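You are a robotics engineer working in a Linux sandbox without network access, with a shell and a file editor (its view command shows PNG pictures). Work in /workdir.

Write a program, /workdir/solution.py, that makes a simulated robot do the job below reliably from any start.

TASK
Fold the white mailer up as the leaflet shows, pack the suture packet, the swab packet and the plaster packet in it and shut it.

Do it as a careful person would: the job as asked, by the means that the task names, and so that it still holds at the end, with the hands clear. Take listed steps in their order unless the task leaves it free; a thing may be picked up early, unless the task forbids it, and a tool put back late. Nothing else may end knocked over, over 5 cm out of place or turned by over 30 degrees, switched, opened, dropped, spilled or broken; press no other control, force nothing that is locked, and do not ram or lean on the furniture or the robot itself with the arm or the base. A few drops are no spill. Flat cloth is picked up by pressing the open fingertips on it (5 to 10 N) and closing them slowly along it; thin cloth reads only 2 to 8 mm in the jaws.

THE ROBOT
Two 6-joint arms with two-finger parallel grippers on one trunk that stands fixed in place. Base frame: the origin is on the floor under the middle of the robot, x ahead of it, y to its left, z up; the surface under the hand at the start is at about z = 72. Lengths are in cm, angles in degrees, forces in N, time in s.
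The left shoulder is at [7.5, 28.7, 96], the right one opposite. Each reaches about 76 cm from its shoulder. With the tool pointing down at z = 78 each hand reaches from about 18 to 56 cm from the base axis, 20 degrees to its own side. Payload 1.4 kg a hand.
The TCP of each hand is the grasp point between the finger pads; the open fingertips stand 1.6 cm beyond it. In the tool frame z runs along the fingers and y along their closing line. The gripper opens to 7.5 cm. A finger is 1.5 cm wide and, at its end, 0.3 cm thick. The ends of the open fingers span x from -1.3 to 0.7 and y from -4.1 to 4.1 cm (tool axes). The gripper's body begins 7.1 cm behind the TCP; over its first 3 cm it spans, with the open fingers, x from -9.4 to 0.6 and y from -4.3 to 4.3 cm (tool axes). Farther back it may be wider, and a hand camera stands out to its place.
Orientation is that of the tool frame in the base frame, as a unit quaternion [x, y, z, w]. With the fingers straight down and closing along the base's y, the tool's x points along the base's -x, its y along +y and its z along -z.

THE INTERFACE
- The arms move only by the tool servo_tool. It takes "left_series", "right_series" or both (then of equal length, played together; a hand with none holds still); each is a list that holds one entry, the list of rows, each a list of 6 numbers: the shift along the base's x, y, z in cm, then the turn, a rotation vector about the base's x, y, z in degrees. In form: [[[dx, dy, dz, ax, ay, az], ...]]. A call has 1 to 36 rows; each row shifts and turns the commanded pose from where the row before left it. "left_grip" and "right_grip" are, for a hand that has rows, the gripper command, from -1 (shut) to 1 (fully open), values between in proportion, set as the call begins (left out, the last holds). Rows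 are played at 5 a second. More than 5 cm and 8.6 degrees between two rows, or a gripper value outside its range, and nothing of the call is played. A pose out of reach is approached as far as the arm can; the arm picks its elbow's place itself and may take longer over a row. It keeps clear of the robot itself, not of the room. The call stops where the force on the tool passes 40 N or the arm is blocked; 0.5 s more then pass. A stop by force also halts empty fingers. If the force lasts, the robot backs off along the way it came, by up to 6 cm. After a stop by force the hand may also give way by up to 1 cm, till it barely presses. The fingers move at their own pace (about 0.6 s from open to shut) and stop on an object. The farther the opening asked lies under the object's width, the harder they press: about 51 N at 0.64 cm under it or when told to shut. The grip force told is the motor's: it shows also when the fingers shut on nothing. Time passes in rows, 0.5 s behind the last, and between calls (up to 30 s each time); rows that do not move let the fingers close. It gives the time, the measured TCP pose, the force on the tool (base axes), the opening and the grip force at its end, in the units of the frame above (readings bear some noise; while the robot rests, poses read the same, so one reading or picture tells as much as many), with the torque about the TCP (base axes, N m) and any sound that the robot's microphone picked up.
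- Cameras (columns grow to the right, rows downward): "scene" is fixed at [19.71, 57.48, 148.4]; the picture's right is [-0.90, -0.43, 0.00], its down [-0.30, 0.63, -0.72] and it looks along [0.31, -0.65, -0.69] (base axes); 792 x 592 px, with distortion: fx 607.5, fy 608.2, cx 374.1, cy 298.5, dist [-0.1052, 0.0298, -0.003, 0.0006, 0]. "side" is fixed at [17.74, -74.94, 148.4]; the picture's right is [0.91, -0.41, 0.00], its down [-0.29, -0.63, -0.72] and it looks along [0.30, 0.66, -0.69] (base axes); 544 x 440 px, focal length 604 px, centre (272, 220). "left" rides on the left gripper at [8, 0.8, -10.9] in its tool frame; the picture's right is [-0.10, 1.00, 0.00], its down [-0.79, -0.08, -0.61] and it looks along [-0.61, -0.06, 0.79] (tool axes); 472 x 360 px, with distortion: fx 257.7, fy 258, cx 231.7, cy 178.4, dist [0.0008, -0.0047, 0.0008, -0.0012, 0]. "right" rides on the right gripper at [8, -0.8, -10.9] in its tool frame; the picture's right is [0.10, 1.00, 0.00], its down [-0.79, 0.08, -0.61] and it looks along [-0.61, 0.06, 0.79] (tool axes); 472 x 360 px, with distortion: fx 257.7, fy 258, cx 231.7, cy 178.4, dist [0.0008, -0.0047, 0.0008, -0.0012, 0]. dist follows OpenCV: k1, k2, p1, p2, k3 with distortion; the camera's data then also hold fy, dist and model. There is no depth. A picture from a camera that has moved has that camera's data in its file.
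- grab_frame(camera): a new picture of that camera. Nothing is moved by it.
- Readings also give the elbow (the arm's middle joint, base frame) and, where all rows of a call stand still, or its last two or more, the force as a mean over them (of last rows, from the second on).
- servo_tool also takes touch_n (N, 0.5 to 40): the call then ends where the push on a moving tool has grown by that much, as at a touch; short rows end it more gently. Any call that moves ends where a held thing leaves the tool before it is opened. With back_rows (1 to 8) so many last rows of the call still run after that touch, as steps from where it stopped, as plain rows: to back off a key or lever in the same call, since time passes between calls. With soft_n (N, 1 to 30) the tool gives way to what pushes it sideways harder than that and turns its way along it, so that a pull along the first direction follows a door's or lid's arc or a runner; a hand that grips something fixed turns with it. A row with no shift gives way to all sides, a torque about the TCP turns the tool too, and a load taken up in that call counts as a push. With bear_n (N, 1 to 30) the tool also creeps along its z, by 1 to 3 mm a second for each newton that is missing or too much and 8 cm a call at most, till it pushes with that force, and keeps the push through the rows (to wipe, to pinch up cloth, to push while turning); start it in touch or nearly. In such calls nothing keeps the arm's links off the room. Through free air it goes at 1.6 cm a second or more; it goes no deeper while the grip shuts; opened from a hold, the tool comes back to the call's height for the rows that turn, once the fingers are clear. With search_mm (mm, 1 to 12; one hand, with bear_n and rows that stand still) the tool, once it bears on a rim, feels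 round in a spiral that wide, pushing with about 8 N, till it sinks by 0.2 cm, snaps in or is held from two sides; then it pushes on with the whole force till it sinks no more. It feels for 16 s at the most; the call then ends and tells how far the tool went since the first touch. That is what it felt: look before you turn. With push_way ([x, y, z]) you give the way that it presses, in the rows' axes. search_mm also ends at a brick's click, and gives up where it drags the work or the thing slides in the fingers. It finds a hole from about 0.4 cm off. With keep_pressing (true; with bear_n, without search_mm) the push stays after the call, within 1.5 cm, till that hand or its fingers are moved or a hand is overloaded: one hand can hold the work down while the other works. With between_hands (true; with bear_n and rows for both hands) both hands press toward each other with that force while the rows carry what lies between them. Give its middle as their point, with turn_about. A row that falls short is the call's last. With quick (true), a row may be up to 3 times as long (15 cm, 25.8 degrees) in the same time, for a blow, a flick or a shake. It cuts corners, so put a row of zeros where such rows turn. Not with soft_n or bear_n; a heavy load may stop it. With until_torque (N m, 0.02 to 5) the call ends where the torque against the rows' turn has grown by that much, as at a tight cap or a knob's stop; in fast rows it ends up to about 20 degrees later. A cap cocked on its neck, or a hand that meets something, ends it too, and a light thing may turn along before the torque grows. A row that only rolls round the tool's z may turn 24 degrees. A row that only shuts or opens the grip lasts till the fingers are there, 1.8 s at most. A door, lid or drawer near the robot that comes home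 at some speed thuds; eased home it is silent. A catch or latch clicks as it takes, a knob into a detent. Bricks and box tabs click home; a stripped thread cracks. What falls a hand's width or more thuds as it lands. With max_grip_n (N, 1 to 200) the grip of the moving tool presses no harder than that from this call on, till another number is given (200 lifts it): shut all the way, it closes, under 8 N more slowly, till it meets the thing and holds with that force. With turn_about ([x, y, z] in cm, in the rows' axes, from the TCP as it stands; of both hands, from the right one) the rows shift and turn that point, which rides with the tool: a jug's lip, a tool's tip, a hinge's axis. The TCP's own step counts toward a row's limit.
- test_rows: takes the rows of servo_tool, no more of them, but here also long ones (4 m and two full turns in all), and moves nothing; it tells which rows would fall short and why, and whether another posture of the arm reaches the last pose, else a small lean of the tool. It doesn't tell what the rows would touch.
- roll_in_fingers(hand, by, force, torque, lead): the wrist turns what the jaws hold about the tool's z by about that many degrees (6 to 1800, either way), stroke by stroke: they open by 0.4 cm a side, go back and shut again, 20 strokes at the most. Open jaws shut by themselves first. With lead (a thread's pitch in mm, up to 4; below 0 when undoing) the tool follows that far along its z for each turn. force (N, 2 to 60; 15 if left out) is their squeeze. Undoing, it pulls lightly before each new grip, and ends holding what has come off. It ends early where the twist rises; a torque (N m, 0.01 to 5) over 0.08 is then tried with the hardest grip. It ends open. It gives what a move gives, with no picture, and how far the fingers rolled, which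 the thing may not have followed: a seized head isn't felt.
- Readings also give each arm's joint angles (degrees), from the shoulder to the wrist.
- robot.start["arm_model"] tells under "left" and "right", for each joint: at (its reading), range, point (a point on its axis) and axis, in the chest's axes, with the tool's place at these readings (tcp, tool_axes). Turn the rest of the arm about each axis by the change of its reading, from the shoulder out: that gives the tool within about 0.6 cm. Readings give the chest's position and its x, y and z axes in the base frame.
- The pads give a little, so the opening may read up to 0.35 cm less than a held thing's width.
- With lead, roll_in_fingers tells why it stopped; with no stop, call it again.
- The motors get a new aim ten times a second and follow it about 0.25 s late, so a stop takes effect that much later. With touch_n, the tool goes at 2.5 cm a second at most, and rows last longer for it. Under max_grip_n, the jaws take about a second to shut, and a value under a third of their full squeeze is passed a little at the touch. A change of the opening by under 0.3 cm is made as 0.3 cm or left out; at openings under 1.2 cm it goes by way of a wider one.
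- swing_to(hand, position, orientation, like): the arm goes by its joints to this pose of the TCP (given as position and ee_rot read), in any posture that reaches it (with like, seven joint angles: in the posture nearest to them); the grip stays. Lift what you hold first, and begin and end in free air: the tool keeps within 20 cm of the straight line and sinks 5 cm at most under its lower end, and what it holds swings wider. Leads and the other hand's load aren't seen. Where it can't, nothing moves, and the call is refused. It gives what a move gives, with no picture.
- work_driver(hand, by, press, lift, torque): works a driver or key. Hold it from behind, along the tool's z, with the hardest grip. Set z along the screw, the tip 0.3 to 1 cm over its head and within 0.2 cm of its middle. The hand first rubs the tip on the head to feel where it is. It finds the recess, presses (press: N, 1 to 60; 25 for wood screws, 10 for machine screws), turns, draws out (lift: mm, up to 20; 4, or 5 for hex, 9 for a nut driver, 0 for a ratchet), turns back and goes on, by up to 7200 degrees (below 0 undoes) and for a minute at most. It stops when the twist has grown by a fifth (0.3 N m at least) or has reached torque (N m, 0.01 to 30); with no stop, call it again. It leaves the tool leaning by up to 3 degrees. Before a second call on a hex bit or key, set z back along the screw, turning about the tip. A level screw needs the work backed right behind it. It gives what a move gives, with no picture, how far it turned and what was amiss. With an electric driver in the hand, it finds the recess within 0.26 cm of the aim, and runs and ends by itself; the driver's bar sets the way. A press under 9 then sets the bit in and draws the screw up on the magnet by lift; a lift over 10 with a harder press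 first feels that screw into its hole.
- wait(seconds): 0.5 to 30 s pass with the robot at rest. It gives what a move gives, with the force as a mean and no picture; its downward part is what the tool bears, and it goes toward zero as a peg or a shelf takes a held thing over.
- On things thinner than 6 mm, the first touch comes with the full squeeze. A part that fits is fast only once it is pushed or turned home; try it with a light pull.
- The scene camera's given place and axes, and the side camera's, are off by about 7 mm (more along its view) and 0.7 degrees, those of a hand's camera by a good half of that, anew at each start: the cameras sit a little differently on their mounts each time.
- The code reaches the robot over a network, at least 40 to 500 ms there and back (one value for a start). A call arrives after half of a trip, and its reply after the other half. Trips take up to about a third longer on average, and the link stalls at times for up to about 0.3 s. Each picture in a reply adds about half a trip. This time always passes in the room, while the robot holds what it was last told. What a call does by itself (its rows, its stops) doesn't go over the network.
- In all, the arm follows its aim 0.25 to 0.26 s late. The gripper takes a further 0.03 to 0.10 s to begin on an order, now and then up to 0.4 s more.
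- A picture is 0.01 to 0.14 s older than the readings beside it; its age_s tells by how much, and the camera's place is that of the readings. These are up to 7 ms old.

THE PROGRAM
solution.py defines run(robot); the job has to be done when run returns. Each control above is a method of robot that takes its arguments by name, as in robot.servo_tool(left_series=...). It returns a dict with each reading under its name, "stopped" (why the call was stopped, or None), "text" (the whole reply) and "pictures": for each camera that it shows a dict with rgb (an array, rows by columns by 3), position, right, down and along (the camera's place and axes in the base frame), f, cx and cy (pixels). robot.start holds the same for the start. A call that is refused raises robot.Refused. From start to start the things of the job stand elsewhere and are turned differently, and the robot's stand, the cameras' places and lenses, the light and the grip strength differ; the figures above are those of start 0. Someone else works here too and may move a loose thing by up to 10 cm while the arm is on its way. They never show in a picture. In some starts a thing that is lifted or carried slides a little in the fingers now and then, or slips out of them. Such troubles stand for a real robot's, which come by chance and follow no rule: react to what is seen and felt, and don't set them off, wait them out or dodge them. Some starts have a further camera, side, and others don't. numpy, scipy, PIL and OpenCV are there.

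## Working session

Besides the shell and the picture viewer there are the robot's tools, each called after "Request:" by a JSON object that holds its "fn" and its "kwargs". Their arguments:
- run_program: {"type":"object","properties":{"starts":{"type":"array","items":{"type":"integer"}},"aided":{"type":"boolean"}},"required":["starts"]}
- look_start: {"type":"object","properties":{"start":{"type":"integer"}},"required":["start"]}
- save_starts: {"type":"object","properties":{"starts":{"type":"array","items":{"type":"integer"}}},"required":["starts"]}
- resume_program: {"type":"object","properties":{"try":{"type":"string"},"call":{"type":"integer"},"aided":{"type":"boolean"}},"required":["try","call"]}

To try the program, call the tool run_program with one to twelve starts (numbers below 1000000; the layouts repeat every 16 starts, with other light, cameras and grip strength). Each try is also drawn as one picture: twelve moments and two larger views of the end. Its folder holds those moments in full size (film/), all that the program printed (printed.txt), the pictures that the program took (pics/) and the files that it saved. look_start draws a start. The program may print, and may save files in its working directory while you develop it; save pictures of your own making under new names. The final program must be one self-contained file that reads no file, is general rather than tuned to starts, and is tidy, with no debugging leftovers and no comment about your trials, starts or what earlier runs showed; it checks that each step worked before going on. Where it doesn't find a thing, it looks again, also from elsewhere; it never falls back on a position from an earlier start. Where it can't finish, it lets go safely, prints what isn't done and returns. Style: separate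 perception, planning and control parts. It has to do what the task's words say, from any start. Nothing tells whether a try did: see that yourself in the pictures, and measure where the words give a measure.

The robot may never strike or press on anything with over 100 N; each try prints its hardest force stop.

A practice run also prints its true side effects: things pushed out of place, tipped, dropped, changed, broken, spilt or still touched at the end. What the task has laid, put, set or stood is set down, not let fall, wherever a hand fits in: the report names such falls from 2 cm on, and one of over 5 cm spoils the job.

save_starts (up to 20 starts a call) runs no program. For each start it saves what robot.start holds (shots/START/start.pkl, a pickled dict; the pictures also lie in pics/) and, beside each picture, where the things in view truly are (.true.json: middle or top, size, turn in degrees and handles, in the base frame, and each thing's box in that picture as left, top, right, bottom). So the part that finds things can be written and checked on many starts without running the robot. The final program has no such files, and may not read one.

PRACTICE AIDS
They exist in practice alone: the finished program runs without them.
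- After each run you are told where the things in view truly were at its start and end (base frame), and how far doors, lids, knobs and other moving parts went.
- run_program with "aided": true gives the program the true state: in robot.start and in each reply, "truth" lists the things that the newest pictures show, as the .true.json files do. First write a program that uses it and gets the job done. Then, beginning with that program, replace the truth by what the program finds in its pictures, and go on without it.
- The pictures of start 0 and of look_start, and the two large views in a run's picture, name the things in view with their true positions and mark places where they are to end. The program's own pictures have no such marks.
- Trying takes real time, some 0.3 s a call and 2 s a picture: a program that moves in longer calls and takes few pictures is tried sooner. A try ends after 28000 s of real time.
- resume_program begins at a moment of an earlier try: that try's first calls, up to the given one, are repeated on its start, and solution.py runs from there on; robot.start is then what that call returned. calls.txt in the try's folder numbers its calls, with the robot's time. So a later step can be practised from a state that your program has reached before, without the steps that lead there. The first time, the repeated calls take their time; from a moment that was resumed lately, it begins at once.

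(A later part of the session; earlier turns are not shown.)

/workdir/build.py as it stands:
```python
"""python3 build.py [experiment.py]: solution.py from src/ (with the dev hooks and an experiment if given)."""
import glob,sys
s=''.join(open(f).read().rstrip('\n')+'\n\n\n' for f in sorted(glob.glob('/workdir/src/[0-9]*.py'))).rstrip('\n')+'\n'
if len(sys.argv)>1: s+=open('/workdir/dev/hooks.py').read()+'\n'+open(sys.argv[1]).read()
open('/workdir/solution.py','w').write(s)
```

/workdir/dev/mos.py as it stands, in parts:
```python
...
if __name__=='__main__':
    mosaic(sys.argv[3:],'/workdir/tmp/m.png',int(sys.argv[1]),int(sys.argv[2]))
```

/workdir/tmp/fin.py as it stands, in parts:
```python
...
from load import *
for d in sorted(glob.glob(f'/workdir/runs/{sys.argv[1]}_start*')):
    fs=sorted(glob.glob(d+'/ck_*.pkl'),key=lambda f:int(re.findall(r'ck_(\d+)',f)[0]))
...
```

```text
truly, at the start (base frame, cm): white mailer middle [35.3, 5.6, 72.1], turned -92.0 degrees; suture packet middle [37.5, 37.2, 72.8], turned 17.0 degrees; white mailer inside top [35.7, 5.6, 72.3], turned -92.0 degrees; swab packet middle [58.9, 28.5, 72.8], turned -123.0 degrees; plaster packet middle [42.7, -40.2, 72.8], turned -45.0 degrees; suture hank middle [33.8, 49.1, 75.7], turned -90.0 degrees; suture hank middle [33.8, 52.1, 75.7], turned -90.0 degrees; suture hank middle [33.8, 46.1, 75.7], turned -90.0 degrees; suture hank middle [33.8, 55.1, 75.7], turned -90.0 degrees; suture hank middle [33.8, 58.1, 75.7], turned -90.0 degrees; white mailer right front ear middle [26.6, -5.5, 72.1], turned to -0.0 degrees (shut 90.0, open 0.0); suture hank middle [33.8, 61.1, 75.7], turned -90.0 degrees; hank block middle [33.8, 53.5, 73.4], turned -90.0 degrees; white mailer right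 outer wall middle [34.9, -6.9, 72.1], turned to -0.0 degrees (shut 90.0, open 0.0); white mailer right wall top middle [34.8, -10.4, 72.1], turned to 0.0 degrees (shut 90.0, open 0.0); white mailer right inner wall middle [34.7, -13.8, 72.1], turned to 0.0 degrees (shut 90.0, open 0.0)
truly, at the end (base frame, cm): white mailer middle [41.6, 1.0, 72.1], turned -92.0 degrees; suture packet middle [43.6, 1.0, 73.1], turned -92.0 degrees; swab packet middle [43.2, 0.7, 74.7], turned 89.0 degrees; plaster packet middle [43.1, 0.2, 76.3], turned 88.0 degrees; suture hank middle [33.8, 46.1, 75.7], turned -90.0 degrees; suture hank middle [33.8, 49.1, 75.7], turned -90.0 degrees; suture hank middle [33.8, 52.1, 75.7], turned -90.0 degrees; suture hank middle [33.8, 55.1, 75.7], turned -90.0 degrees; white mailer left wall top middle [42.0, 10.0, 78.5], turned to 80.6 degrees (shut 90.0, open 0.0); hank block middle [33.8, 53.5, 73.4], turned -90.0 degrees; white mailer left front ear middle [38.9, 10.1, 75.2], turned to 89.5 degrees (shut 90.0, open 0.0); suture hank middle [33.8, 58.1, 75.7], turned -90.0 degrees; white mailer left outer wall middle [42.0, 10.4, 75.3], turned to 89.6 degrees (shut 90.0, open 0.0); white mailer right wall top middle [41.3, -8.0, 78.4], turned to 93.0 degrees (shut 90.0, open 0.0); white mailer left inner wall middle [42.0, 9.7, 75.5], turned to 98.6 degrees (shut 90.0, open 0.0); white mailer left lid wing middle [42.0, 9.1, 75.9], turned to 92.5 degrees (shut 90.0, open 0.0)
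truly, parts that move: white mailer right front ear turns from 90 (shut) to 0 (open) degrees: -0 at the start, -0 to 162.4 on the way, 89.5 at the end; white mailer right outer wall turns from 90 (shut) to 0 (open) degrees: -0 at the start, -4.1 to 90.4 on the way, 89.6 at the end; white mailer right wall top turns from 90 (shut) to 0 (open) degrees: 0 at the start, -5.4 to 98.2 on the way, 93 at the end; white mailer right inner wall turns from 90 (shut) to 0 (open) degrees: 0 at the start, 0 to 101 on the way, 86.3 at the end; white mailer left inner wall turns from 90 (shut) to 0 (open) degrees: 0 at the start, 0 to 100.1 on the way, 98.6 at the end; white mailer left wall top turns from 90 (shut) to 0 (open) degrees: 0 at the start, -5.1 to 98.1 on the way, 80.6 at the end; white mailer left front ear turns from 90 (shut) to 0 (open) degrees: -0 at the start, -4.7 to 160.4 on the way, 89.5 at the end; white mailer left outer wall turns from 90 (shut) to 0 (open) degrees: -0 at the start, -1.4 to 90.4 on the way, 89.6 at the end
The mailer is folded, packed and shut.

start 132: the program ran to its end; ended at 1368 s after 535 calls; force stops 0; side effects: none; picture: runs/061_start132/film.png
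truly, at the start (base frame, cm): white mailer middle [50.7, -14.5, 72.1], turned 94.0 degrees; suture packet middle [48.2, 27.9, 72.8], turned 141.0 degrees; white mailer inside top [50.3, -14.5, 72.3], turned 94.0 degrees; swab packet middle [56.6, 14.3, 72.8], turned -147.0 degrees; plaster packet middle [36.8, -46.1, 72.8], turned -140.0 degrees; suture hank middle [28.8, 48.1, 75.7], turned -90.0 degrees; suture hank middle [28.8, 45.1, 75.7], turned -90.0 degrees; suture hank middle [28.8, 51.1, 75.7], turned -90.0 degrees; suture hank middle [28.8, 42.1, 75.7], turned -90.0 degrees; suture hank middle [28.8, 39.1, 75.7], turned -90.0 degrees; domed lid middle [43.3, 45.0, 75.5], turned -90.0 degrees; hank block middle [28.8, 43.5, 73.4], turned -90.0 degrees; suture hank middle [28.8, 36.1, 75.7], turned -90.0 degrees; white mailer left lid wing middle [34.4, -26.0, 72.1], turned to 0.0 degrees (shut 90.0, open 0.0); white mailer lid middle [33.7, -15.5, 72.1], turned to -0.0 degrees (shut 90.0, open 0.0); white mailer tuck flap middle [25.7, -16.0, 72.1], turned to -0.0 degrees (shut 90.0, open 0.0)
truly, at the end (base frame, cm): white mailer middle [42.4, 5.5, 72.1], turned -92.0 degrees; suture packet middle [44.4, 4.6, 73.1], turned 86.0 degrees; white mailer inside top [42.8, 5.5, 72.3], turned -92.0 degrees; swab packet middle [44.1, 2.3, 74.7], turned 88.0 degrees; plaster packet middle [43.5, 2.8, 76.3], turned -94.0 degrees; suture hank middle [28.8, 36.1, 75.7], turned -90.0 degrees; suture hank middle [28.8, 39.1, 75.7], turned -90.0 degrees; suture hank middle [28.8, 42.1, 75.7], turned -90.0 degrees; suture hank middle [28.8, 45.1, 75.7], turned -90.0 degrees; suture hank middle [28.8, 48.1, 75.7], turned -90.0 degrees; hank block middle [28.8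, 43.5, 73.4], turned -90.0 degrees; suture hank middle [28.8, 51.1, 75.7], turned -90.0 degrees; domed lid middle [43.3, 45.0, 75.5], turned -90.0 degrees; white mailer left wall top middle [42.6, 14.5, 78.5], turned to 81.1 degrees (shut 90.0, open 0.0); white mailer left front ear middle [39.6, 14.6, 75.2], turned to 89.5 degrees (shut 90.0, open 0.0); white mailer left outer wall middle [42.6, 14.9, 75.3], turned to 89.6 degrees (shut 90.0, open 0.0)
truly, parts that move: white mailer left lid wing turns from 90 (shut) to 0 (open) degrees: 0 at the start, -7.5 to 172 on the way, 92.9 at the end; white mailer lid turns from 90 (shut) to 0 (open) degrees: -0 at the start, -17.5 to 91.3 on the way, 91.3 at the end; white mailer tuck flap turns from 90 (shut) to 0 (open) degrees: -0 at the start, -0.2 to 131.6 on the way, 88.2 at the end; white mailer left back ear turns from 90 (shut) to 0 (open) degrees: 0 at the start, -11.6 to 137.7 on the way, 89.5 at the end; white mailer right back ear turns from 90 (shut) to 0 (open) degrees: 0 at the start, -11.6 to 144.9 on the way, 89.5 at the end; white mailer right inner wall turns from 90 (shut) to 0 (open) degrees: 0 at the start, 0 to 109.9 on the way, 85.7 at the end; white mailer right wall top turns from 90 (shut) to 0 (open) degrees: 0 at the start, -5.4 to 98.1 on the way, 93.6 at the end; white mailer right lid wing turns from 90 (shut) to 0 (open) degrees: 0 at the start, 0 to 172 on the way, 92.7 at the end
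laying the mailer straight: stopped in row 15 (right hand): the arm was blocked (hand on something outside); the commanded pose is now the measured one
The mailer is folded, packed and shut.

start 133: the program ran to its end; ended at 1178 s after 472 calls; force stops 0; side effects: none; picture: runs/061_start133/film.png
truly, at the start (base frame, cm): white mailer middle [40.7, 7.5, 72.1], turned -67.0 degrees; suture packet middle [37.7, 42.0, 72.8], turned -28.0 degrees; white mailer inside top [41.1, 7.7, 72.3], turned -67.0 degrees; swab packet middle [54.5, 36.7, 72.8], turned -62.0 degrees; plaster packet middle [52.9, -21.1, 72.8], turned -138.0 degrees; suture hank middle [28.8, 60.1, 75.7], turned -90.0 degrees; suture hank middle [28.8, 57.1, 75.7], turned -90.0 degrees; suture hank middle [28.8, 63.1, 75.7], turned -90.0 degrees; suture hank middle [28.8, 54.1, 75.7], turned -90.0 degrees; suture hank middle [28.8, 66.1, 75.7], turned -90.0 degrees; suture hank middle [28.8, 51.1, 75.7], turned -90.0 degrees; hank block middle [28.8, 58.5, 73.4], turned -90.0 degrees; white mailer front wall middle [32.8, 4.1, 72.1], turned to 0.0 degrees (shut 90.0, open 0.0); white mailer right front ear middle [37.4, -6.3, 72.1], turned to -0.0 degrees (shut 90.0, open 0.0); domed lid middle [43.3, 60.0, 75.5], turned -90.0 degrees; white mailer left front ear middle [28.5, 14.6, 72.1], turned to -0.0 degrees (shut 90.0, open 0.0)
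truly, at the end (base frame, cm): white mailer middle [39.8, 0.8, 72.1], turned -96.0 degrees; plaster packet middle [41.0, -0.2, 76.3], turned -95.0 degrees; suture hank middle [28.8, 51.1, 75.7], turned -90.0 degrees; suture hank middle [28.8, 54.1, 75.7], turned -90.0 degrees; white mailer left wall top middle [40.7, 9.8, 78.5], turned to 82.1 degrees (shut 90.0, open 0.0); suture hank middle [28.8, 57.1, 75.7], turned -90.0 degrees; white mailer right wall top middle [39.0, -8.2, 78.4], turned to 93.9 degrees (shut 90.0, open 0.0); white mailer left front ear middle [37.7, 10.1, 75.2], turned to 89.5 degrees (shut 90.0, open 0.0); white mailer left outer wall middle [40.7, 10.1, 75.3], turned to 89.6 degrees (shut 90.0, open 0.0); white mailer left inner wall middle [40.7, 9.4, 75.4], turned to 97.2 degrees (shut 90.0, open 0.0); white mailer right outer wall middle [38.9, -8.5, 75.3], turned to 89.6 degrees (shut 90.0, open 0.0); suture hank middle [28.8, 60.1, 75.7], turned -90.0 degrees; white mailer right inner wall middle [39.0, -7.8, 75.3], turned to 85.4 degrees (shut 90.0, open 0.0); white mailer right lid wing middle [39.2, -7.2, 75.9], turned to 92.7 degrees (shut 90.0, open 0.0); hank block middle [28.8, 58.5, 73.4], turned -90.0 degrees; white mailer right back ear middle [41.9, -8.4, 75.1], turned to 89.5 degrees (shut 90.0, open 0.0)
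truly, parts that move: white mailer front wall turns from 90 (shut) to 0 (open) degrees: 0 at the start, 0 to 137.4 on the way, 89.2 at the end; white mailer right front ear turns from 90 (shut) to 0 (open) degrees: -0 at the start, -5.6 to 166.1 on the way, 89.5 at the end; white mailer left front ear turns from 90 (shut) to 0 (open) degrees: -0 at the start, -5.6 to 158.9 on the way, 89.5 at the end; white mailer left inner wall turns from 90 (shut) to 0 (open) degrees: 0 at the start, 0 to 111.5 on the way, 97.2 at the end; white mailer left wall top turns from 90 (shut) to 0 (open) degrees: 0 at the start, -5.4 to 98.1 on the way, 82.1 at the end; white mailer left outer wall turns from 90 (shut) to 0 (open) degrees: -0 at the start, -1.8 to 90.4 on the way, 89.6 at the end; white mailer left back ear turns from 90 (shut) to 0 (open) degrees: 0 at the start, -12.9 to 142.3 on the way, 89.5 at the end; white mailer left lid wing turns from 90 (shut) to 0 (open) degrees: 0 at the start, -7.8 to 172 on the way, 92.8 at the end
The mailer is folded, packed and shut.

start 134: the program ran to its end; ended at 1369 s after 504 calls; force stops 0; side effects: none; picture: runs/061_start134/film.png
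truly, at the start (base frame, cm): white mailer middle [45.1, -14.3, 72.1], turned -153.0 degrees; suture packet middle [40.0, 10.7, 72.8], turned 24.0 degrees; white mailer inside top [45.3, -14.6, 72.3], turned -153.0 degrees; swab packet middle [53.5, 21.8, 72.8], turned -125.0 degrees; plaster packet middle [38.5, -48.3, 72.8], turned 135.0 degrees; white mailer right back ear middle [38.9, -27.0, 72.1], turned to 0.0 degrees (shut 90.0, open 0.0); white mailer right outer wall middle [34.0, -20.0, 72.1], turned to -0.0 degrees (shut 90.0, open 0.0); white mailer right wall top middle [30.9, -21.7, 72.1], turned to -0.0 degrees (shut 90.0, open 0.0); white mailer back wall middle [49.0, -21.9, 72.1], turned to -0.0 degrees (shut 90.0, open 0.0); white mailer right inner wall middle [27.9, -23.2, 72.1], turned to -0.0 degrees (shut 90.0, open 0.0); white mailer right lid wing middle [43.6, -34.2, 72.1], turned to 0.0 degrees (shut 90.0, open 0.0); white mailer right front ear middle [31.1, -12.1, 72.1], turned to -0.0 degrees (shut 90.0, open 0.0); white mailer lid middle [52.9, -29.3, 72.1], turned to -0.0 degrees (shut 90.0, open 0.0); white mailer front wall middle [41.2, -6.7, 72.1], turned to 0.0 degrees (shut 90.0, open 0.0); white mailer left back ear middle [59.1, -16.5, 72.1], turned to 0.0 degrees (shut 90.0, open 0.0); white mailer tuck flap middle [56.6, -36.4, 72.1], turned to -0.0 degrees (shut 90.0, open 0.0)
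truly, at the end (base frame, cm): white mailer middle [40.4, 0.2, 72.1], turned -92.0 degrees; suture packet middle [42.5, 0.4, 73.1], turned -94.0 degrees; white mailer inside top [40.8, 0.2, 72.3], turned -92.0 degrees; swab packet middle [42.1, 0.4, 74.7], turned 86.0 degrees; plaster packet middle [41.6, 0.0, 76.3], turned -93.0 degrees; hank block middle [38.8, 43.5, 73.4], turned -90.0 degrees; white mailer left wall top middle [40.8, 9.2, 78.5], turned to 81.1 degrees (shut 90.0, open 0.0); white mailer right wall top middle [40.0, -8.8, 78.4], turned to 92.9 degrees (shut 90.0, open 0.0); white mailer left front ear middle [37.7, 9.3, 75.2], turned to 89.5 degrees (shut 90.0, open 0.0); white mailer left outer wall middle [40.8, 9.6, 75.3], turned to 89.6 degrees (shut 90.0, open 0.0); white mailer right front ear middle [37.0, -8.7, 75.2], turned to 89.5 degrees (shut 90.0, open 0.0); white mailer left inner wall middle [40.8, 8.8, 75.5], turned to 98.2 degrees (shut 90.0, open 0.0); white mailer right outer wall middle [40.0, -9.1, 75.3], turned to 89.6 degrees (shut 90.0, open 0.0); white mailer left lid wing middle [40.9, 8.3, 75.9], turned to 93.2 degrees (shut 90.0, open 0.0); white mailer right inner wall middle [40.0, -8.4, 75.3], turned to 86.4 degrees (shut 90.0, open 0.0); white mailer right lid wing middle [40.2, -7.8, 75.9], turned to 93.9 degrees (shut 90.0, open 0.0)
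truly, parts that move: white mailer right back ear turns from 90 (shut) to 0 (open) degrees: 0 at the start, -12.8 to 146.6 on the way, 89.5 at the end; white mailer right outer wall turns from 90 (shut) to 0 (open) degrees: -0 at the start, -2.9 to 90.4 on the way, 89.6 at the end; white mailer right wall top turns from 90 (shut) to 0 (open) degrees: -0 at the start, -5.5 to 98 on the way, 92.9 at the end; white mailer back wall turns from 90 (shut) to 0 (open) degrees: -0 at the start, -0.1 to 143.3 on the way, 91.2 at the end; white mailer right inner wall turns from 90 (shut) to 0 (open) degrees: -0 at the start, -0 to 112.2 on the way, 86.4 at the end; white mailer right lid wing turns from 90 (shut) to 0 (open) degrees: 0 at the start, 0 to 172 on the way, 93.9 at the end; white mailer right front ear turns from 90 (shut) to 0 (open) degrees: -0 at the start, -0.7 to 166.1 on the way, 89.5 at the end; white mailer lid turns from 90 (shut) to 0 (open) degrees: -0 at the start, -16.7 to 91.3 on the way, 91.3 at the end
The mailer is folded, packed and shut.

start 135: the program ran to its end; ended at 1152 s after 498 calls; force stops 0; side effects: none; picture: runs/061_start135/film.png
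truly, at the start (base frame, cm): white mailer middle [38.3, -6.4, 72.1], turned -110.0 degrees; suture packet middle [30.8, 24.3, 72.8], turned 155.0 degrees; white mailer inside top [38.7, -6.6, 72.3], turned -110.0 degrees; swab packet middle [50.4, 27.7, 72.8], turned 53.0 degrees; plaster packet middle [54.0, -43.2, 72.8], turned -11.0 degrees; white mailer right outer wall middle [34.1, -18.2, 72.1], turned to -0.0 degrees (shut 90.0, open 0.0); white mailer right wall top middle [33.0, -21.5, 72.1], turned to 0.0 degrees (shut 90.0, open 0.0); white mailer right back ear middle [42.4, -20.0, 72.1], turned to 0.0 degrees (shut 90.0, open 0.0); white mailer right front ear middle [26.6, -14.3, 72.1], turned to -0.0 degrees (shut 90.0, open 0.0); white mailer right inner wall middle [31.8, -24.7, 72.1], turned to 0.0 degrees (shut 90.0, open 0.0); white mailer back wall middle [46.4, -9.3, 72.1], turned to -0.0 degrees (shut 90.0, open 0.0); white mailer front wall middle [30.3, -3.6, 72.1], turned to 0.0 degrees (shut 90.0, open 0.0); white mailer right lid wing middle [50.8, -22.0, 72.1], turned to 0.0 degrees (shut 90.0, open 0.0); white mailer left front ear middle [34.2, 7.1, 72.1], turned to -0.0 degrees (shut 90.0, open 0.0); white mailer lid middle [54.3, -12.1, 72.1], turned to -0.0 degrees (shut 90.0, open 0.0); white mailer left outer wall middle [42.5, 5.3, 72.1], turned to -0.0 degrees (shut 90.0, open 0.0)
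truly, at the end (base frame, cm): white mailer middle [42.2, 2.6, 72.1], turned -95.0 degrees; suture packet middle [44.5, 2.5, 73.1], turned 86.0 degrees; white mailer inside top [42.6, 2.6, 72.3], turned -95.0 degrees; swab packet middle [43.8, 2.6, 74.7], turned -95.0 degrees; plaster packet middle [43.6, 2.1, 76.3], turned 85.0 degrees; suture hank middle [28.8, 41.1, 75.7], turned -90.0 degrees; hank block middle [28.8, 48.5, 73.4], turned -90.0 degrees; white mailer left wall top middle [42.9, 11.6, 78.5], turned to 81.4 degrees (shut 90.0, open 0.0); domed lid middle [43.3, 50.0, 75.5], turned -90.0 degrees; white mailer left front ear middle [39.8, 11.8, 75.2], turned to 89.5 degrees (shut 90.0, open 0.0); white mailer left outer wall middle [42.9, 11.9, 75.3], turned to 89.6 degrees (shut 90.0, open 0.0); white mailer left inner wall middle [42.9, 11.2, 75.5], turned to 97.8 degrees (shut 90.0, open 0.0); white mailer right wall top middle [41.5, -6.4, 78.4], turned to 93.1 degrees (shut 90.0, open 0.0); white mailer left back ear middle [45.8, 11.3, 75.1], turned to 89.5 degrees (shut 90.0, open 0.0); white mailer right outer wall middle [41.4, -6.7, 75.3], turned to 89.6 degrees (shut 90.0, open 0.0); white mailer right inner wall middle [41.5, -6.0, 75.3], turned to 86.3 degrees (shut 90.0, open 0.0)
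truly, parts that move: white mailer right outer wall turns from 90 (shut) to 0 (open) degrees: -0 at the start, -2.6 to 90.4 on the way, 89.6 at the end; white mailer right wall top turns from 90 (shut) to 0 (open) degrees: 0 at the start, -5.1 to 98.3 on the way, 93.1 at the end; white mailer right back ear turns from 90 (shut) to 0 (open) degrees: 0 at the start, -11.4 to 147.1 on the way, 89.5 at the end; white mailer right front ear turns from 90 (shut) to 0 (open) degrees: -0 at the start, -5.4 to 167.4 on the way, 89.5 at the end; white mailer right inner wall turns from 90 (shut) to 0 (open) degrees: 0 at the start, 0 to 110.1 on the way, 86.3 at the end; white mailer back wall turns from 90 (shut) to 0 (open) degrees: -0 at the start, -0.1 to 142.6 on the way, 91.2 at the end; white mailer front wall turns from 90 (shut) to 0 (open) degrees: 0 at the start, 0 to 137.5 on the way, 89.2 at the end; white mailer right lid wing turns from 90 (shut) to 0 (open) degrees: 0 at the start, 0 to 172 on the way, 91.9 at the end
The mailer is folded, packed and shut.

start 136: the program ran to its end; ended at 1327 s after 578 calls; force stops 2, the hardest at 40 N; side effects: none; picture: runs/061_start136/film.png
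truly, at the start (base frame, cm): white mailer middle [42.1, -14.9, 72.1], turned -74.0 degrees; suture packet middle [33.6, 25.2, 72.8], turned -100.0 degrees; white mailer inside top [42.5, -14.8, 72.3], turned -74.0 degrees; swab packet middle [52.8, 10.4, 72.8], turned -84.0 degrees; plaster packet middle [39.6, -47.2, 72.8], turned 67.0 degrees; white mailer left inner wall middle [36.8, 3.7, 72.1], turned to -0.0 degrees (shut 90.0, open 0.0); white mailer left front ear middle [30.9, -6.3, 72.1], turned to -0.0 degrees (shut 90.0, open 0.0); white mailer left wall top middle [37.7, 0.4, 72.1], turned to -0.0 degrees (shut 90.0, open 0.0); white mailer left outer wall middle [38.7, -2.9, 72.1], turned to -0.0 degrees (shut 90.0, open 0.0); white mailer front wall middle [33.9, -17.3, 72.1], turned to 0.0 degrees (shut 90.0, open 0.0); white mailer right front ear middle [37.2, -28.2, 72.1], turned to -0.0 degrees (shut 90.0, open 0.0); white mailer left back ear middle [47.1, -1.7, 72.2], turned to 0.0 degrees (shut 90.0, open 0.0); white mailer right outer wall middle [45.6, -27.0, 72.1], turned to -0.0 degrees (shut 90.0, open 0.0); white mailer right wall top middle [46.5, -30.3, 72.1], turned to -0.0 degrees (shut 90.0, open 0.0); white mailer back wall middle [50.4, -12.6, 72.2], turned to 0.0 degrees (shut 90.0, open 0.0); white mailer right inner wall middle [47.5, -33.6, 72.1], turned to -0.0 degrees (shut 90.0, open 0.0)
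truly, at the end (base frame, cm): white mailer middle [41.6, 0.7, 72.1], turned -91.0 degrees; suture packet middle [43.6, 1.1, 73.1], turned -92.0 degrees; white mailer inside top [42.0, 0.7, 72.3], turned -91.0 degrees; swab packet middle [43.1, 1.0, 74.7], turned -90.0 degrees; plaster packet middle [42.8, 0.4, 76.3], turned 90.0 degrees; hank block middle [28.8, 48.5, 73.4], turned -90.0 degrees; suture hank middle [28.8, 53.1, 75.7], turned -90.0 degrees; suture hank middle [28.8, 56.1, 75.7], turned -90.0 degrees; domed lid middle [43.3, 50.0, 75.5], turned -90.0 degrees; white mailer left wall top middle [41.7, 9.7, 78.5], turned to 80.1 degrees (shut 90.0, open 0.0); white mailer right wall top middle [41.5, -8.3, 78.4], turned to 93.0 degrees (shut 90.0, open 0.0); white mailer left front ear middle [38.7, 9.7, 75.2], turned to 89.5 degrees (shut 90.0, open 0.0); white mailer left outer wall middle [41.7, 10.0, 75.3], turned to 89.6 degrees (shut 90.0, open 0.0); white mailer right front ear middle [38.4, -8.3, 75.2], turned to 89.5 degrees (shut 90.0, open 0.0); white mailer left inner wall middle [41.7, 9.3, 75.5], turned to 99.2 degrees (shut 90.0, open 0.0); white mailer left lid wing middle [41.8, 8.8, 75.9], turned to 92.4 degrees (shut 90.0, open 0.0)
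truly, parts that move: white mailer left inner wall turns from 90 (shut) to 0 (open) degrees: -0 at the start, -0 to 107.5 on the way, 99.2 at the end; white mailer left front ear turns from 90 (shut) to 0 (open) degrees: -0 at the start, -4.4 to 159 on the way, 89.5 at the end; white mailer left wall top turns from 90 (shut) to 0 (open) degrees: -0 at the start, -5.4 to 98.3 on the way, 80.1 at the end; white mailer left outer wall turns from 90 (shut) to 0 (open) degrees: -0 at the start, -1.7 to 90.4 on the way, 89.6 at the end; white mailer front wall turns from 90 (shut) to 0 (open) degrees: 0 at the start, 0 to 136.9 on the way, 89.2 at the end; white mailer right front ear turns from 90 (shut) to 0 (open) degrees: -0 at the start, -4.4 to 162.1 on the way, 89.5 at the end; white mailer left back ear turns from 90 (shut) to 0 (open) degrees: 0 at the start, -11.3 to 139.6 on the way, 89.5 at the end; white mailer right outer wall turns from 90 (shut) to 0 (open) degrees: -0 at the start, -2.9 to 90.4 on the way, 89.6 at the end
locking a side wall: stopped in row 2 (right hand): the force on the tool passed its limit at 40 N (the readings are from after the stop); the commanded pose is now the measured one
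locking a side wall: stopped in row 2 (right hand): the force on the tool passed its limit at 40 N (the readings are from after the stop); the commanded pose is now the measured one
The mailer is folded, packed and shut.

start 137: the program ran to its end; ended at 1346 s after 523 calls; force stops 0; side effects: none; picture: runs/061_start137/film.png
truly, at the start (base frame, cm): white mailer middle [39.3, 10.5, 72.1], turned -95.0 degrees; suture packet middle [41.1, 48.0, 72.8], turned -169.0 degrees; white mailer inside top [39.7, 10.5, 72.3], turned -95.0 degrees; swab packet middle [64.5, 25.7, 72.8], turned 40.0 degrees; plaster packet middle [42.7, -30.7, 72.8], turned -121.0 degrees; white mailer right front ear middle [29.9, -0.1, 72.1], turned to -0.0 degrees (shut 90.0, open 0.0); white mailer right outer wall middle [38.2, -2.0, 72.1], turned to -0.0 degrees (shut 90.0, open 0.0); white mailer right wall top middle [37.9, -5.4, 72.1], turned to 0.0 degrees (shut 90.0, open 0.0); white mailer left front ear middle [31.9, 22.6, 72.1], turned to -0.0 degrees (shut 90.0, open 0.0); white mailer front wall middle [30.8, 11.3, 72.1], turned to -0.0 degrees (shut 90.0, open 0.0); white mailer right inner wall middle [37.6, -8.8, 72.1], turned to 0.0 degrees (shut 90.0, open 0.0); white mailer left wall top middle [40.7, 26.4, 72.1], turned to 0.0 degrees (shut 90.0, open 0.0); white mailer left inner wall middle [41.0, 29.8, 72.1], turned to 0.0 degrees (shut 90.0, open 0.0); white mailer left outer wall middle [40.4, 23.0, 72.1], turned to -0.0 degrees (shut 90.0, open 0.0); white mailer right back ear middle [46.7, -1.6, 72.1], turned to 0.0 degrees (shut 90.0, open 0.0); white mailer left back ear middle [48.7, 21.1, 72.1], turned to 0.0 degrees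 (shut 90.0, open 0.0)
truly, at the end (base frame, cm): white mailer middle [42.4, 1.4, 72.1], turned -93.0 degrees; suture packet middle [44.4, 1.6, 73.1], turned 87.0 degrees; swab packet middle [43.8, 2.2, 74.7], turned -93.0 degrees; plaster packet middle [43.3, 1.1, 76.3], turned -91.0 degrees; white mailer left wall top middle [42.8, 10.4, 78.4], turned to 93.5 degrees (shut 90.0, open 0.0); suture hank middle [38.8, 56.1, 75.7], turned -90.0 degrees; white mailer left front ear middle [39.7, 10.6, 75.2], turned to 89.5 degrees (shut 90.0, open 0.0); white mailer right wall top middle [41.9, -7.6, 78.5], turned to 81.6 degrees (shut 90.0, open 0.0); white mailer left outer wall middle [42.8, 10.7, 75.3], turned to 89.6 degrees (shut 90.0, open 0.0); white mailer left inner wall middle [42.8, 10.0, 75.3], turned to 85.9 degrees (shut 90.0, open 0.0); white mailer left lid wing middle [42.9, 9.5, 75.9], turned to 93.0 degrees (shut 90.0, open 0.0); suture hank middle [38.8, 59.1, 75.7], turned -90.0 degrees; white mailer right front ear middle [38.9, -7.5, 75.2], turned to 89.5 degrees (shut 90.0, open 0.0); white mailer right outer wall middle [41.9, -7.9, 75.3], turned to 89.6 degrees (shut 90.0, open 0.0); white mailer left back ear middle [45.7, 10.3, 75.1], turned to 89.5 degrees (shut 90.0, open 0.0); white mailer right inner wall middle [41.9, -7.2, 75.5], turned to 97.7 degrees (shut 90.0, open 0.0)
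truly, parts that move: white mailer right front ear turns from 90 (shut) to 0 (open) degrees: -0 at the start, -1.4 to 161.4 on the way, 89.5 at the end; white mailer right outer wall turns from 90 (shut) to 0 (open) degrees: -0 at the start, -2.9 to 90.4 on the way, 89.6 at the end; white mailer right wall top turns from 90 (shut) to 0 (open) degrees: 0 at the start, -5.2 to 85.1 on the way, 81.6 at the end; white mailer left front ear turns from 90 (shut) to 0 (open) degrees: -0 at the start, -1.4 to 158 on the way, 89.5 at the end; white mailer front wall turns from 90 (shut) to 0 (open) degrees: -0 at the start, -0 to 124.8 on the way, 89.2 at the end; white mailer right inner wall turns from 90 (shut) to 0 (open) degrees: 0 at the start, 0 to 111.4 on the way, 97.7 at the end; white mailer left wall top turns from 90 (shut) to 0 (open) degrees: 0 at the start, -5.4 to 95 on the way, 93.5 at the end; white mailer left inner wall turns from 90 (shut) to 0 (open) degrees: 0 at the start, 0 to 128.6 on the way, 85.9 at the end
The mailer is folded, packed and shut.

start 138: the program ran to its end; ended at 1254 s after 521 calls; force stops 0; side effects: none; picture: runs/061_start138/film.png
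truly, at the start (base frame, cm): white mailer middle [39.2, -7.0, 72.1], turned -89.0 degrees; suture packet middle [35.2, 26.6, 72.8], turned 143.0 degrees; white mailer inside top [39.6, -7.0, 72.3], turned -89.0 degrees; swab packet middle [55.9, 17.0, 72.8], turned -37.0 degrees; plaster packet middle [63.1, -27.2, 72.8], turned -47.0 degrees; white mailer right outer wall middle [39.3, -19.5, 72.1], turned to -0.0 degrees (shut 90.0, open 0.0); white mailer right front ear middle [30.9, -18.5, 72.1], turned to -0.0 degrees (shut 90.0, open 0.0); white mailer right wall top middle [39.3, -23.0, 72.1], turned to 0.0 degrees (shut 90.0, open 0.0); white mailer front wall middle [30.7, -7.1, 72.1], turned to 0.0 degrees (shut 90.0, open 0.0); white mailer right inner wall middle [39.4, -26.4, 72.1], turned to 0.0 degrees (shut 90.0, open 0.0); white mailer right back ear middle [47.7, -18.3, 72.1], turned to 0.0 degrees (shut 90.0, open 0.0); white mailer back wall middle [47.8, -6.9, 72.1], turned to -0.0 degrees (shut 90.0, open 0.0); white mailer left inner wall middle [39.0, 12.4, 72.1], turned to 0.0 degrees (shut 90.0, open 0.0); white mailer left front ear middle [30.7, 4.3, 72.1], turned to -0.0 degrees (shut 90.0, open 0.0); white mailer left wall top middle [39.0, 9.0, 72.1], turned to 0.0 degrees (shut 90.0, open 0.0); white mailer left outer wall middle [39.1, 5.5, 72.1], turned to -0.0 degrees (shut 90.0, open 0.0)
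truly, at the end (base frame, cm): suture packet middle [45.2, 2.8, 73.1], turned 91.0 degrees; plaster packet middle [44.0, 1.9, 76.3], turned 88.0 degrees; suture hank middle [33.8, 41.1, 75.7], turned -90.0 degrees; suture hank middle [33.8, 44.1, 75.7], turned -90.0 degrees; suture hank middle [33.8, 47.1, 75.7], turned -90.0 degrees; suture hank middle [33.8, 50.1, 75.7], turned -90.0 degrees; hank block middle [33.8, 48.5, 73.4], turned -90.0 degrees; suture hank middle [33.8, 53.1, 75.7], turned -90.0 degrees; white mailer left wall top middle [42.8, 11.2, 78.4], turned to 93.3 degrees (shut 90.0, open 0.0); suture hank middle [33.8, 56.1, 75.7], turned -90.0 degrees; white mailer left front ear middle [39.7, 11.2, 75.2], turned to 89.5 degrees (shut 90.0, open 0.0); white mailer left outer wall middle [42.8, 11.5, 75.3], turned to 89.6 degrees (shut 90.0, open 0.0); white mailer left inner wall middle [42.7, 10.8, 75.3], turned to 86.0 degrees (shut 90.0, open 0.0); white mailer left lid wing middle [42.9, 10.2, 75.9], turned to 92.8 degrees (shut 90.0, open 0.0); domed lid middle [48.3, 50.0, 75.5], turned -90.0 degrees; white mailer right wall top middle [42.6, -6.9, 78.4], turned to 93.0 degrees (shut 90.0, open 0.0)
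truly, parts that move: white mailer right outer wall turns from 90 (shut) to 0 (open) degrees: -0 at the start, -2.8 to 90.4 on the way, 89.6 at the end; white mailer right front ear turns from 90 (shut) to 0 (open) degrees: -0 at the start, -0.2 to 166.9 on the way, 89.5 at the end; white mailer right wall top turns from 90 (shut) to 0 (open) degrees: 0 at the start, -5.2 to 98 on the way, 93 at the end; white mailer front wall turns from 90 (shut) to 0 (open) degrees: 0 at the start, 0 to 133.2 on the way, 89.2 at the end; white mailer right inner wall turns from 90 (shut) to 0 (open) degrees: 0 at the start, -0.1 to 105.8 on the way, 86.3 at the end; white mailer right back ear turns from 90 (shut) to 0 (open) degrees: 0 at the start, -10.6 to 147 on the way, 89.5 at the end; white mailer back wall turns from 90 (shut) to 0 (open) degrees: -0 at the start, -0.1 to 142.1 on the way, 91.2 at the end; white mailer left inner wall turns from 90 (shut) to 0 (open) degrees: 0 at the start, -0.1 to 141.2 on the way, 86 at the end
The mailer is folded, packed and shut.

start 139: the program ran to its end; ended at 855 s after 325 calls; force stops 1, the hardest at 40 N; side effects: none; picture: runs/061_start139/film.png
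truly, at the start (base frame, cm): white mailer middle [44.1, -11.8, 72.1], turned -88.0 degrees; suture packet middle [49.0, 23.5, 72.8], turned 33.0 degrees; white mailer inside top [44.5, -11.8, 72.3], turned -88.0 degrees; swab packet middle [56.5, 11.1, 72.8], turned 153.0 degrees; plaster packet middle [56.6, -41.6, 72.8], turned 8.0 degrees; white mailer front wall middle [35.6, -12.0, 72.1], turned to -0.0 degrees (shut 90.0, open 0.0); white mailer right front ear middle [36.0, -23.4, 72.1], turned to -0.0 degrees (shut 90.0, open 0.0); white mailer right outer wall middle [44.5, -24.3, 72.1], turned to -0.0 degrees (shut 90.0, open 0.0); white mailer right wall top middle [44.6, -27.8, 72.1], turned to 0.0 degrees (shut 90.0, open 0.0); white mailer right inner wall middle [44.7, -31.2, 72.1], turned to 0.0 degrees (shut 90.0, open 0.0); white mailer left front ear middle [35.4, -0.7, 72.1], turned to -0.0 degrees (shut 90.0, open 0.0); white mailer back wall middle [52.7, -11.5, 72.1], turned to -0.0 degrees (shut 90.0, open 0.0); white mailer right back ear middle [52.8, -22.9, 72.1], turned to 0.0 degrees (shut 90.0, open 0.0); suture hank middle [43.8, 42.1, 75.7], turned -90.0 degrees; suture hank middle [43.8, 45.1, 75.7], turned -90.0 degrees; white mailer left outer wall middle [43.7, 0.7, 72.1], turned to -0.0 degrees (shut 90.0, open 0.0)
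truly, at the end (base frame, cm): white mailer middle [38.3, -1.1, 77.1], turned -69.0 degrees; suture packet middle [55.1, 28.2, 72.8], turned 0.0 degrees; white mailer inside top [38.6, -1.0, 76.8], turned -69.0 degrees; swab packet middle [60.3, 35.5, 72.8], turned -179.0 degrees; plaster packet middle [56.6, -41.6, 72.8], turned 8.0 degrees; white mailer left inner wall middle [32.2, 17.2, 77.4], turned to 14.1 degrees (shut 90.0, open 0.0); suture hank middle [43.8, 36.1, 75.7], turned -90.0 degrees; suture hank middle [43.8, 39.1, 75.7], turned -90.0 degrees; white mailer left wall top middle [32.7, 13.8, 77.1], turned to -1.4 degrees (shut 90.0, open 0.0); suture hank middle [43.8, 45.1, 75.7], turned -90.0 degrees; white mailer left front ear middle [36.4, 8.3, 82.1], turned to 77.4 degrees (shut 90.0, open 0.0); hank block middle [43.8, 43.5, 73.4], turned -90.0 degrees; white mailer left outer wall middle [33.9, 10.6, 77.1], turned to 0.7 degrees (shut 90.0, open 0.0); white mailer right front ear middle [43.0, -9.1, 82.0], turned to 88.4 degrees (shut 90.0, open 0.0); white mailer right outer wall middle [44.4, -10.9, 78.1], turned to 51.7 degrees (shut 90.0, open 0.0); white mailer right wall top middle [47.5, -11.9, 79.3], turned to 33.1 degrees (shut 90.0, open 0.0)
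truly, parts that move: white mailer front wall turns from 90 (shut) to 0 (open) degrees: -0 at the start, -0 to 135.2 on the way, 75.4 at the end; white mailer right front ear turns from 90 (shut) to 0 (open) degrees: -0 at the start, -2.2 to 166.7 on the way, 88.4 at the end; white mailer right outer wall turns from 90 (shut) to 0 (open) degrees: -0 at the start, -2.6 to 90.4 on the way, 51.7 at the end; white mailer right wall top turns from 90 (shut) to 0 (open) degrees: 0 at the start, -5.4 to 61.1 on the way, 33.1 at the end; white mailer right inner wall turns from 90 (shut) to 0 (open) degrees: 0 at the start, 0 to 133.7 on the way, 79.2 at the end; white mailer left front ear turns from 90 (shut) to 0 (open) degrees: -0 at the start, -2.2 to 157.7 on the way, 77.4 at the end; white mailer back wall turns from 90 (shut) to 0 (open) degrees: -0 at the start, -0.4 to 142.4 on the way, 65.8 at the end; white mailer right back ear turns from 90 (shut) to 0 (open) degrees: 0 at the start, -10.7 to 147 on the way, 79.8 at the end
locking a side wall: stopped in row 1 (right hand): the force on the tool passed its limit at 40 N (the readings are from after the stop); the commanded pose is now the measured one
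Not done: finding the mailer again, and what comes after it.
```

```bash
cd /workdir && ls runs/061_start139 runs/061_start139/film; tail -32 runs/061_start139/calls.txt | cut -c1-220; python3 -c "
import cv2; print(cv2.imread('runs/061_start139/film.png').shape)"
```

```text
runs/061_start139:
calls.txt
film
film.png
pics
printed.txt
solution.py

runs/061_start139/film:
00_0s.png
01_35s.png
02_71s.png
03_99s.png
04_144s.png
05_207s.png
06_261s.png
07_365s.png
08_512s.png
09_635s.png
10_747s.png
11_855s.png
294 749.8 s servo_tool
295 751.0 s servo_tool
296 752.8 s servo_tool
297 755.0 s servo_tool
298 756.7 s servo_tool
299 757.9 s servo_tool
300 758.9 s servo_tool
301 760.8 s servo_tool
302 761.8 s servo_tool
303 763.6 s servo_tool
304 765.9 s servo_tool
305 767.5 s servo_tool
306 768.3 s servo_tool
307 769.1 s servo_tool
308 770.2 s servo_tool
309 772.0 s servo_tool
310 773.8 s servo_tool
311 777.5 s servo_tool
312 780.1 s servo_tool
313 782.0 s servo_tool
314 787.0 s servo_tool
315 790.0 s servo_tool
316 791.2 s servo_tool
317 792.5 s servo_tool
318 792.6 s grab_frame
319 792.7 s grab_frame
320 816.6 s servo_tool
321 816.7 s grab_frame
322 818.4 s servo_tool
323 818.5 s grab_frame
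324 820.9 s servo_tool
325 855.1 s servo_tool
(1000, 1280, 3)
```

View /workdir/runs/061_start139/film.png

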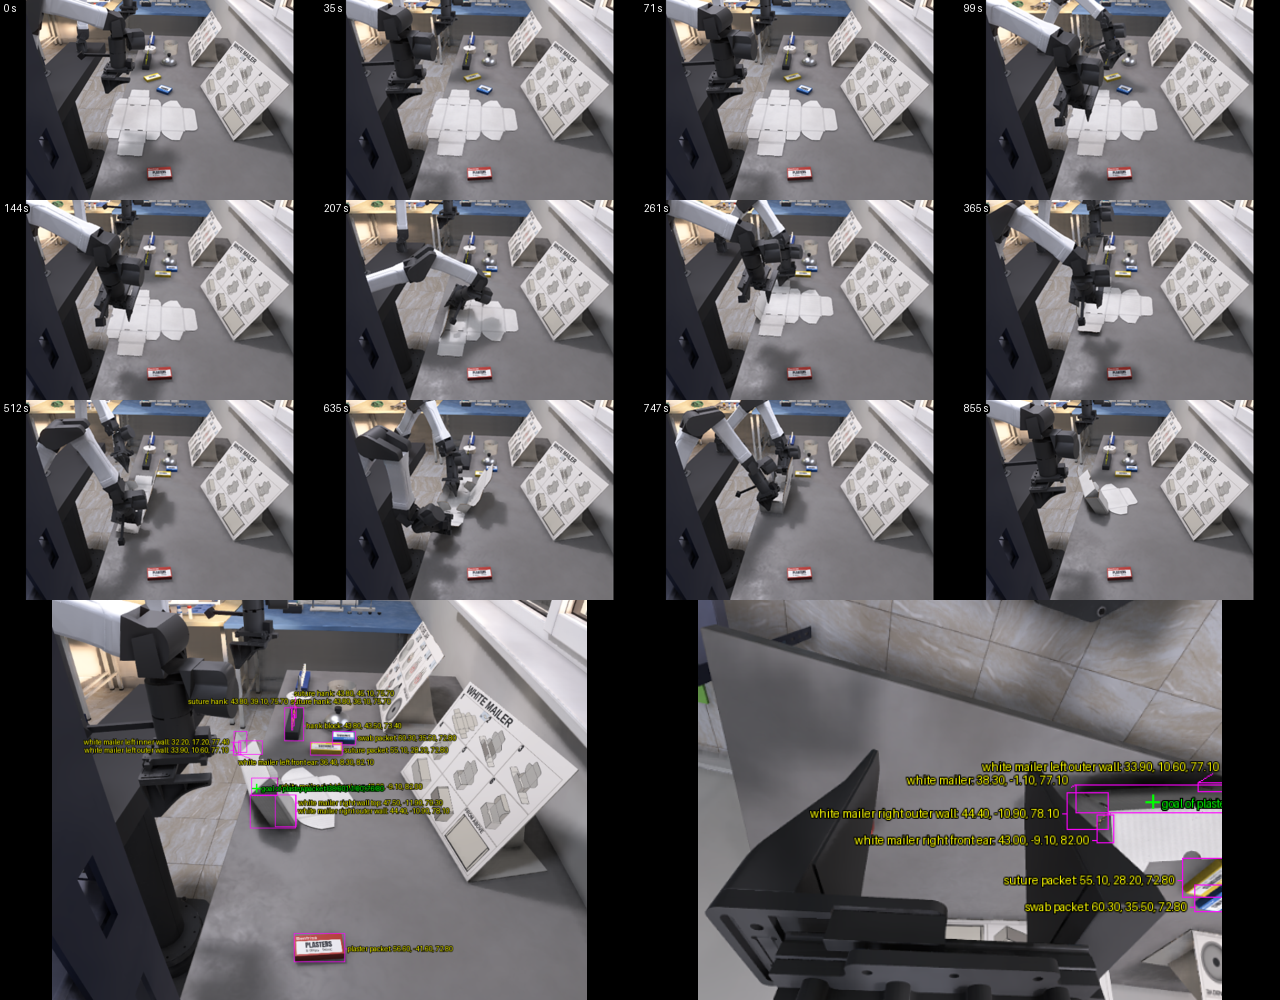

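```bash
cd /workdir && cat > tmp/ends.py <<'EOF'
"mosaic of the last film frames of a run"
import sys,glob,cv2,numpy as np
ims=[]
for d in sorted(glob.glob(f'/workdir/runs/{sys.argv[1]}_start*'),key=lambda d:int(d.split('start')[1])):
    im=cv2.imread(sorted(glob.glob(d+'/film/*.png'))[-1]); h,w=im.shape[:2]
    im=cv2.resize(im[int(.2*h):int(.8*h),int(.15*w):int(.75*w)],(330,260),interpolation=cv2.INTER_CUBIC); cv2.putText(im,d.split('start')[1],(3,16),0,.6,(0,0,255),2); ims.append(im)
while len(ims)%4: ims.append(ims[0]*0)
cv2.imwrite('/workdir/tmp/m.png',np.vstack([np.hstack(ims[i:i+4]) for i in range(0,len(ims),4)]))
EOF
python3 tmp/ends.py 061
```

```text
(no output)
```

View /workdir/tmp/m.png

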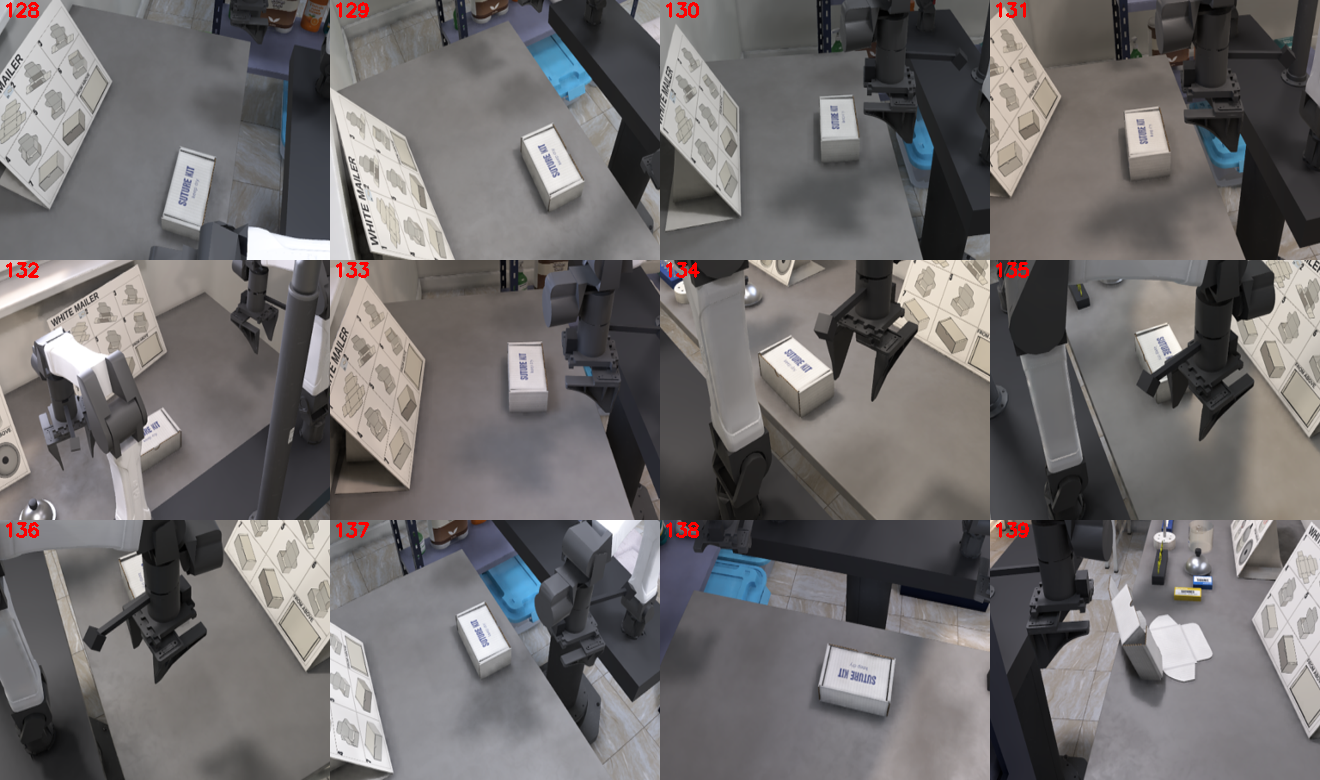

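```bash
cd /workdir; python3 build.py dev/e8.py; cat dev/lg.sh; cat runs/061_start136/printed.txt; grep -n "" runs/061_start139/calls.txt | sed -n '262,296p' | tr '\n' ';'
```

```text
#!/bin/bash
# lg.sh run first last [filter-out regex]
sed -n "/^$2 /,/^$3 /p" /workdir/runs/$1/log.txt | grep -v "_spy\|look<\|stand_by${4:+\|$4}" | sed -E 's/ stops so far.*//; s/box ([0-9.]+) ([-0-9.]+) /\1,\2,/; s/follow<//; s/_side_wall//g; s/ \|  \|/ |/; s/ t[0-9]+ / /; s/stopped:stopped in row/STOP/; s/ \((right|left) hand\): the//; s/\[ +/[/g; s/  +/ /g' | cut -c1-${W:-125}
locking a side wall: stopped in row 2 (right hand): the force on the tool passed its limit at 40 N (the readings are from after the stop); the commanded pose is now the measured one
locking a side wall: stopped in row 2 (right hand): the force on the tool passed its limit at 40 N (the readings are from after the stop); the commanded pose is now the measured one
The mailer is folded, packed and shut.
262:262 669.3 s servo_tool;263:263 671.5 s servo_tool;264:264 674.9 s servo_tool;265:265 676.8 s servo_tool;266:266 678.8 s servo_tool;267:267 681.8 s servo_tool;268:268 684.5 s servo_tool;269:269 688.9 s servo_tool;270:270 695.5 s servo_tool;271:271 698.8 s servo_tool;272:272 700.8 s servo_tool;273:273 704.0 s servo_tool;274:274 709.1 s servo_tool;275:275 709.2 s grab_frame;276:276 715.1 s servo_tool;277:277 717.0 s servo_tool;278:278 721.8 s servo_tool;279:279 725.3 s servo_tool;280:280 726.9 s servo_tool;281:281 728.4 s servo_tool;282:282 730.5 s servo_tool;283:283 731.7 s servo_tool;284:284 733.2 s servo_tool;285:285 736.1 s servo_tool;286:286 736.9 s servo_tool;287:287 738.1 s servo_tool;288:288 739.7 s servo_tool;289:289 742.9 s servo_tool;290:290 744.3 s servo_tool;291:291 745.6 s servo_tool;292:292 747.0 s servo_tool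;293:293 747.9 s servo_tool;294:294 749.8 s servo_tool;295:295 751.0 s servo_tool;296:296 752.8 s servo_tool;
```

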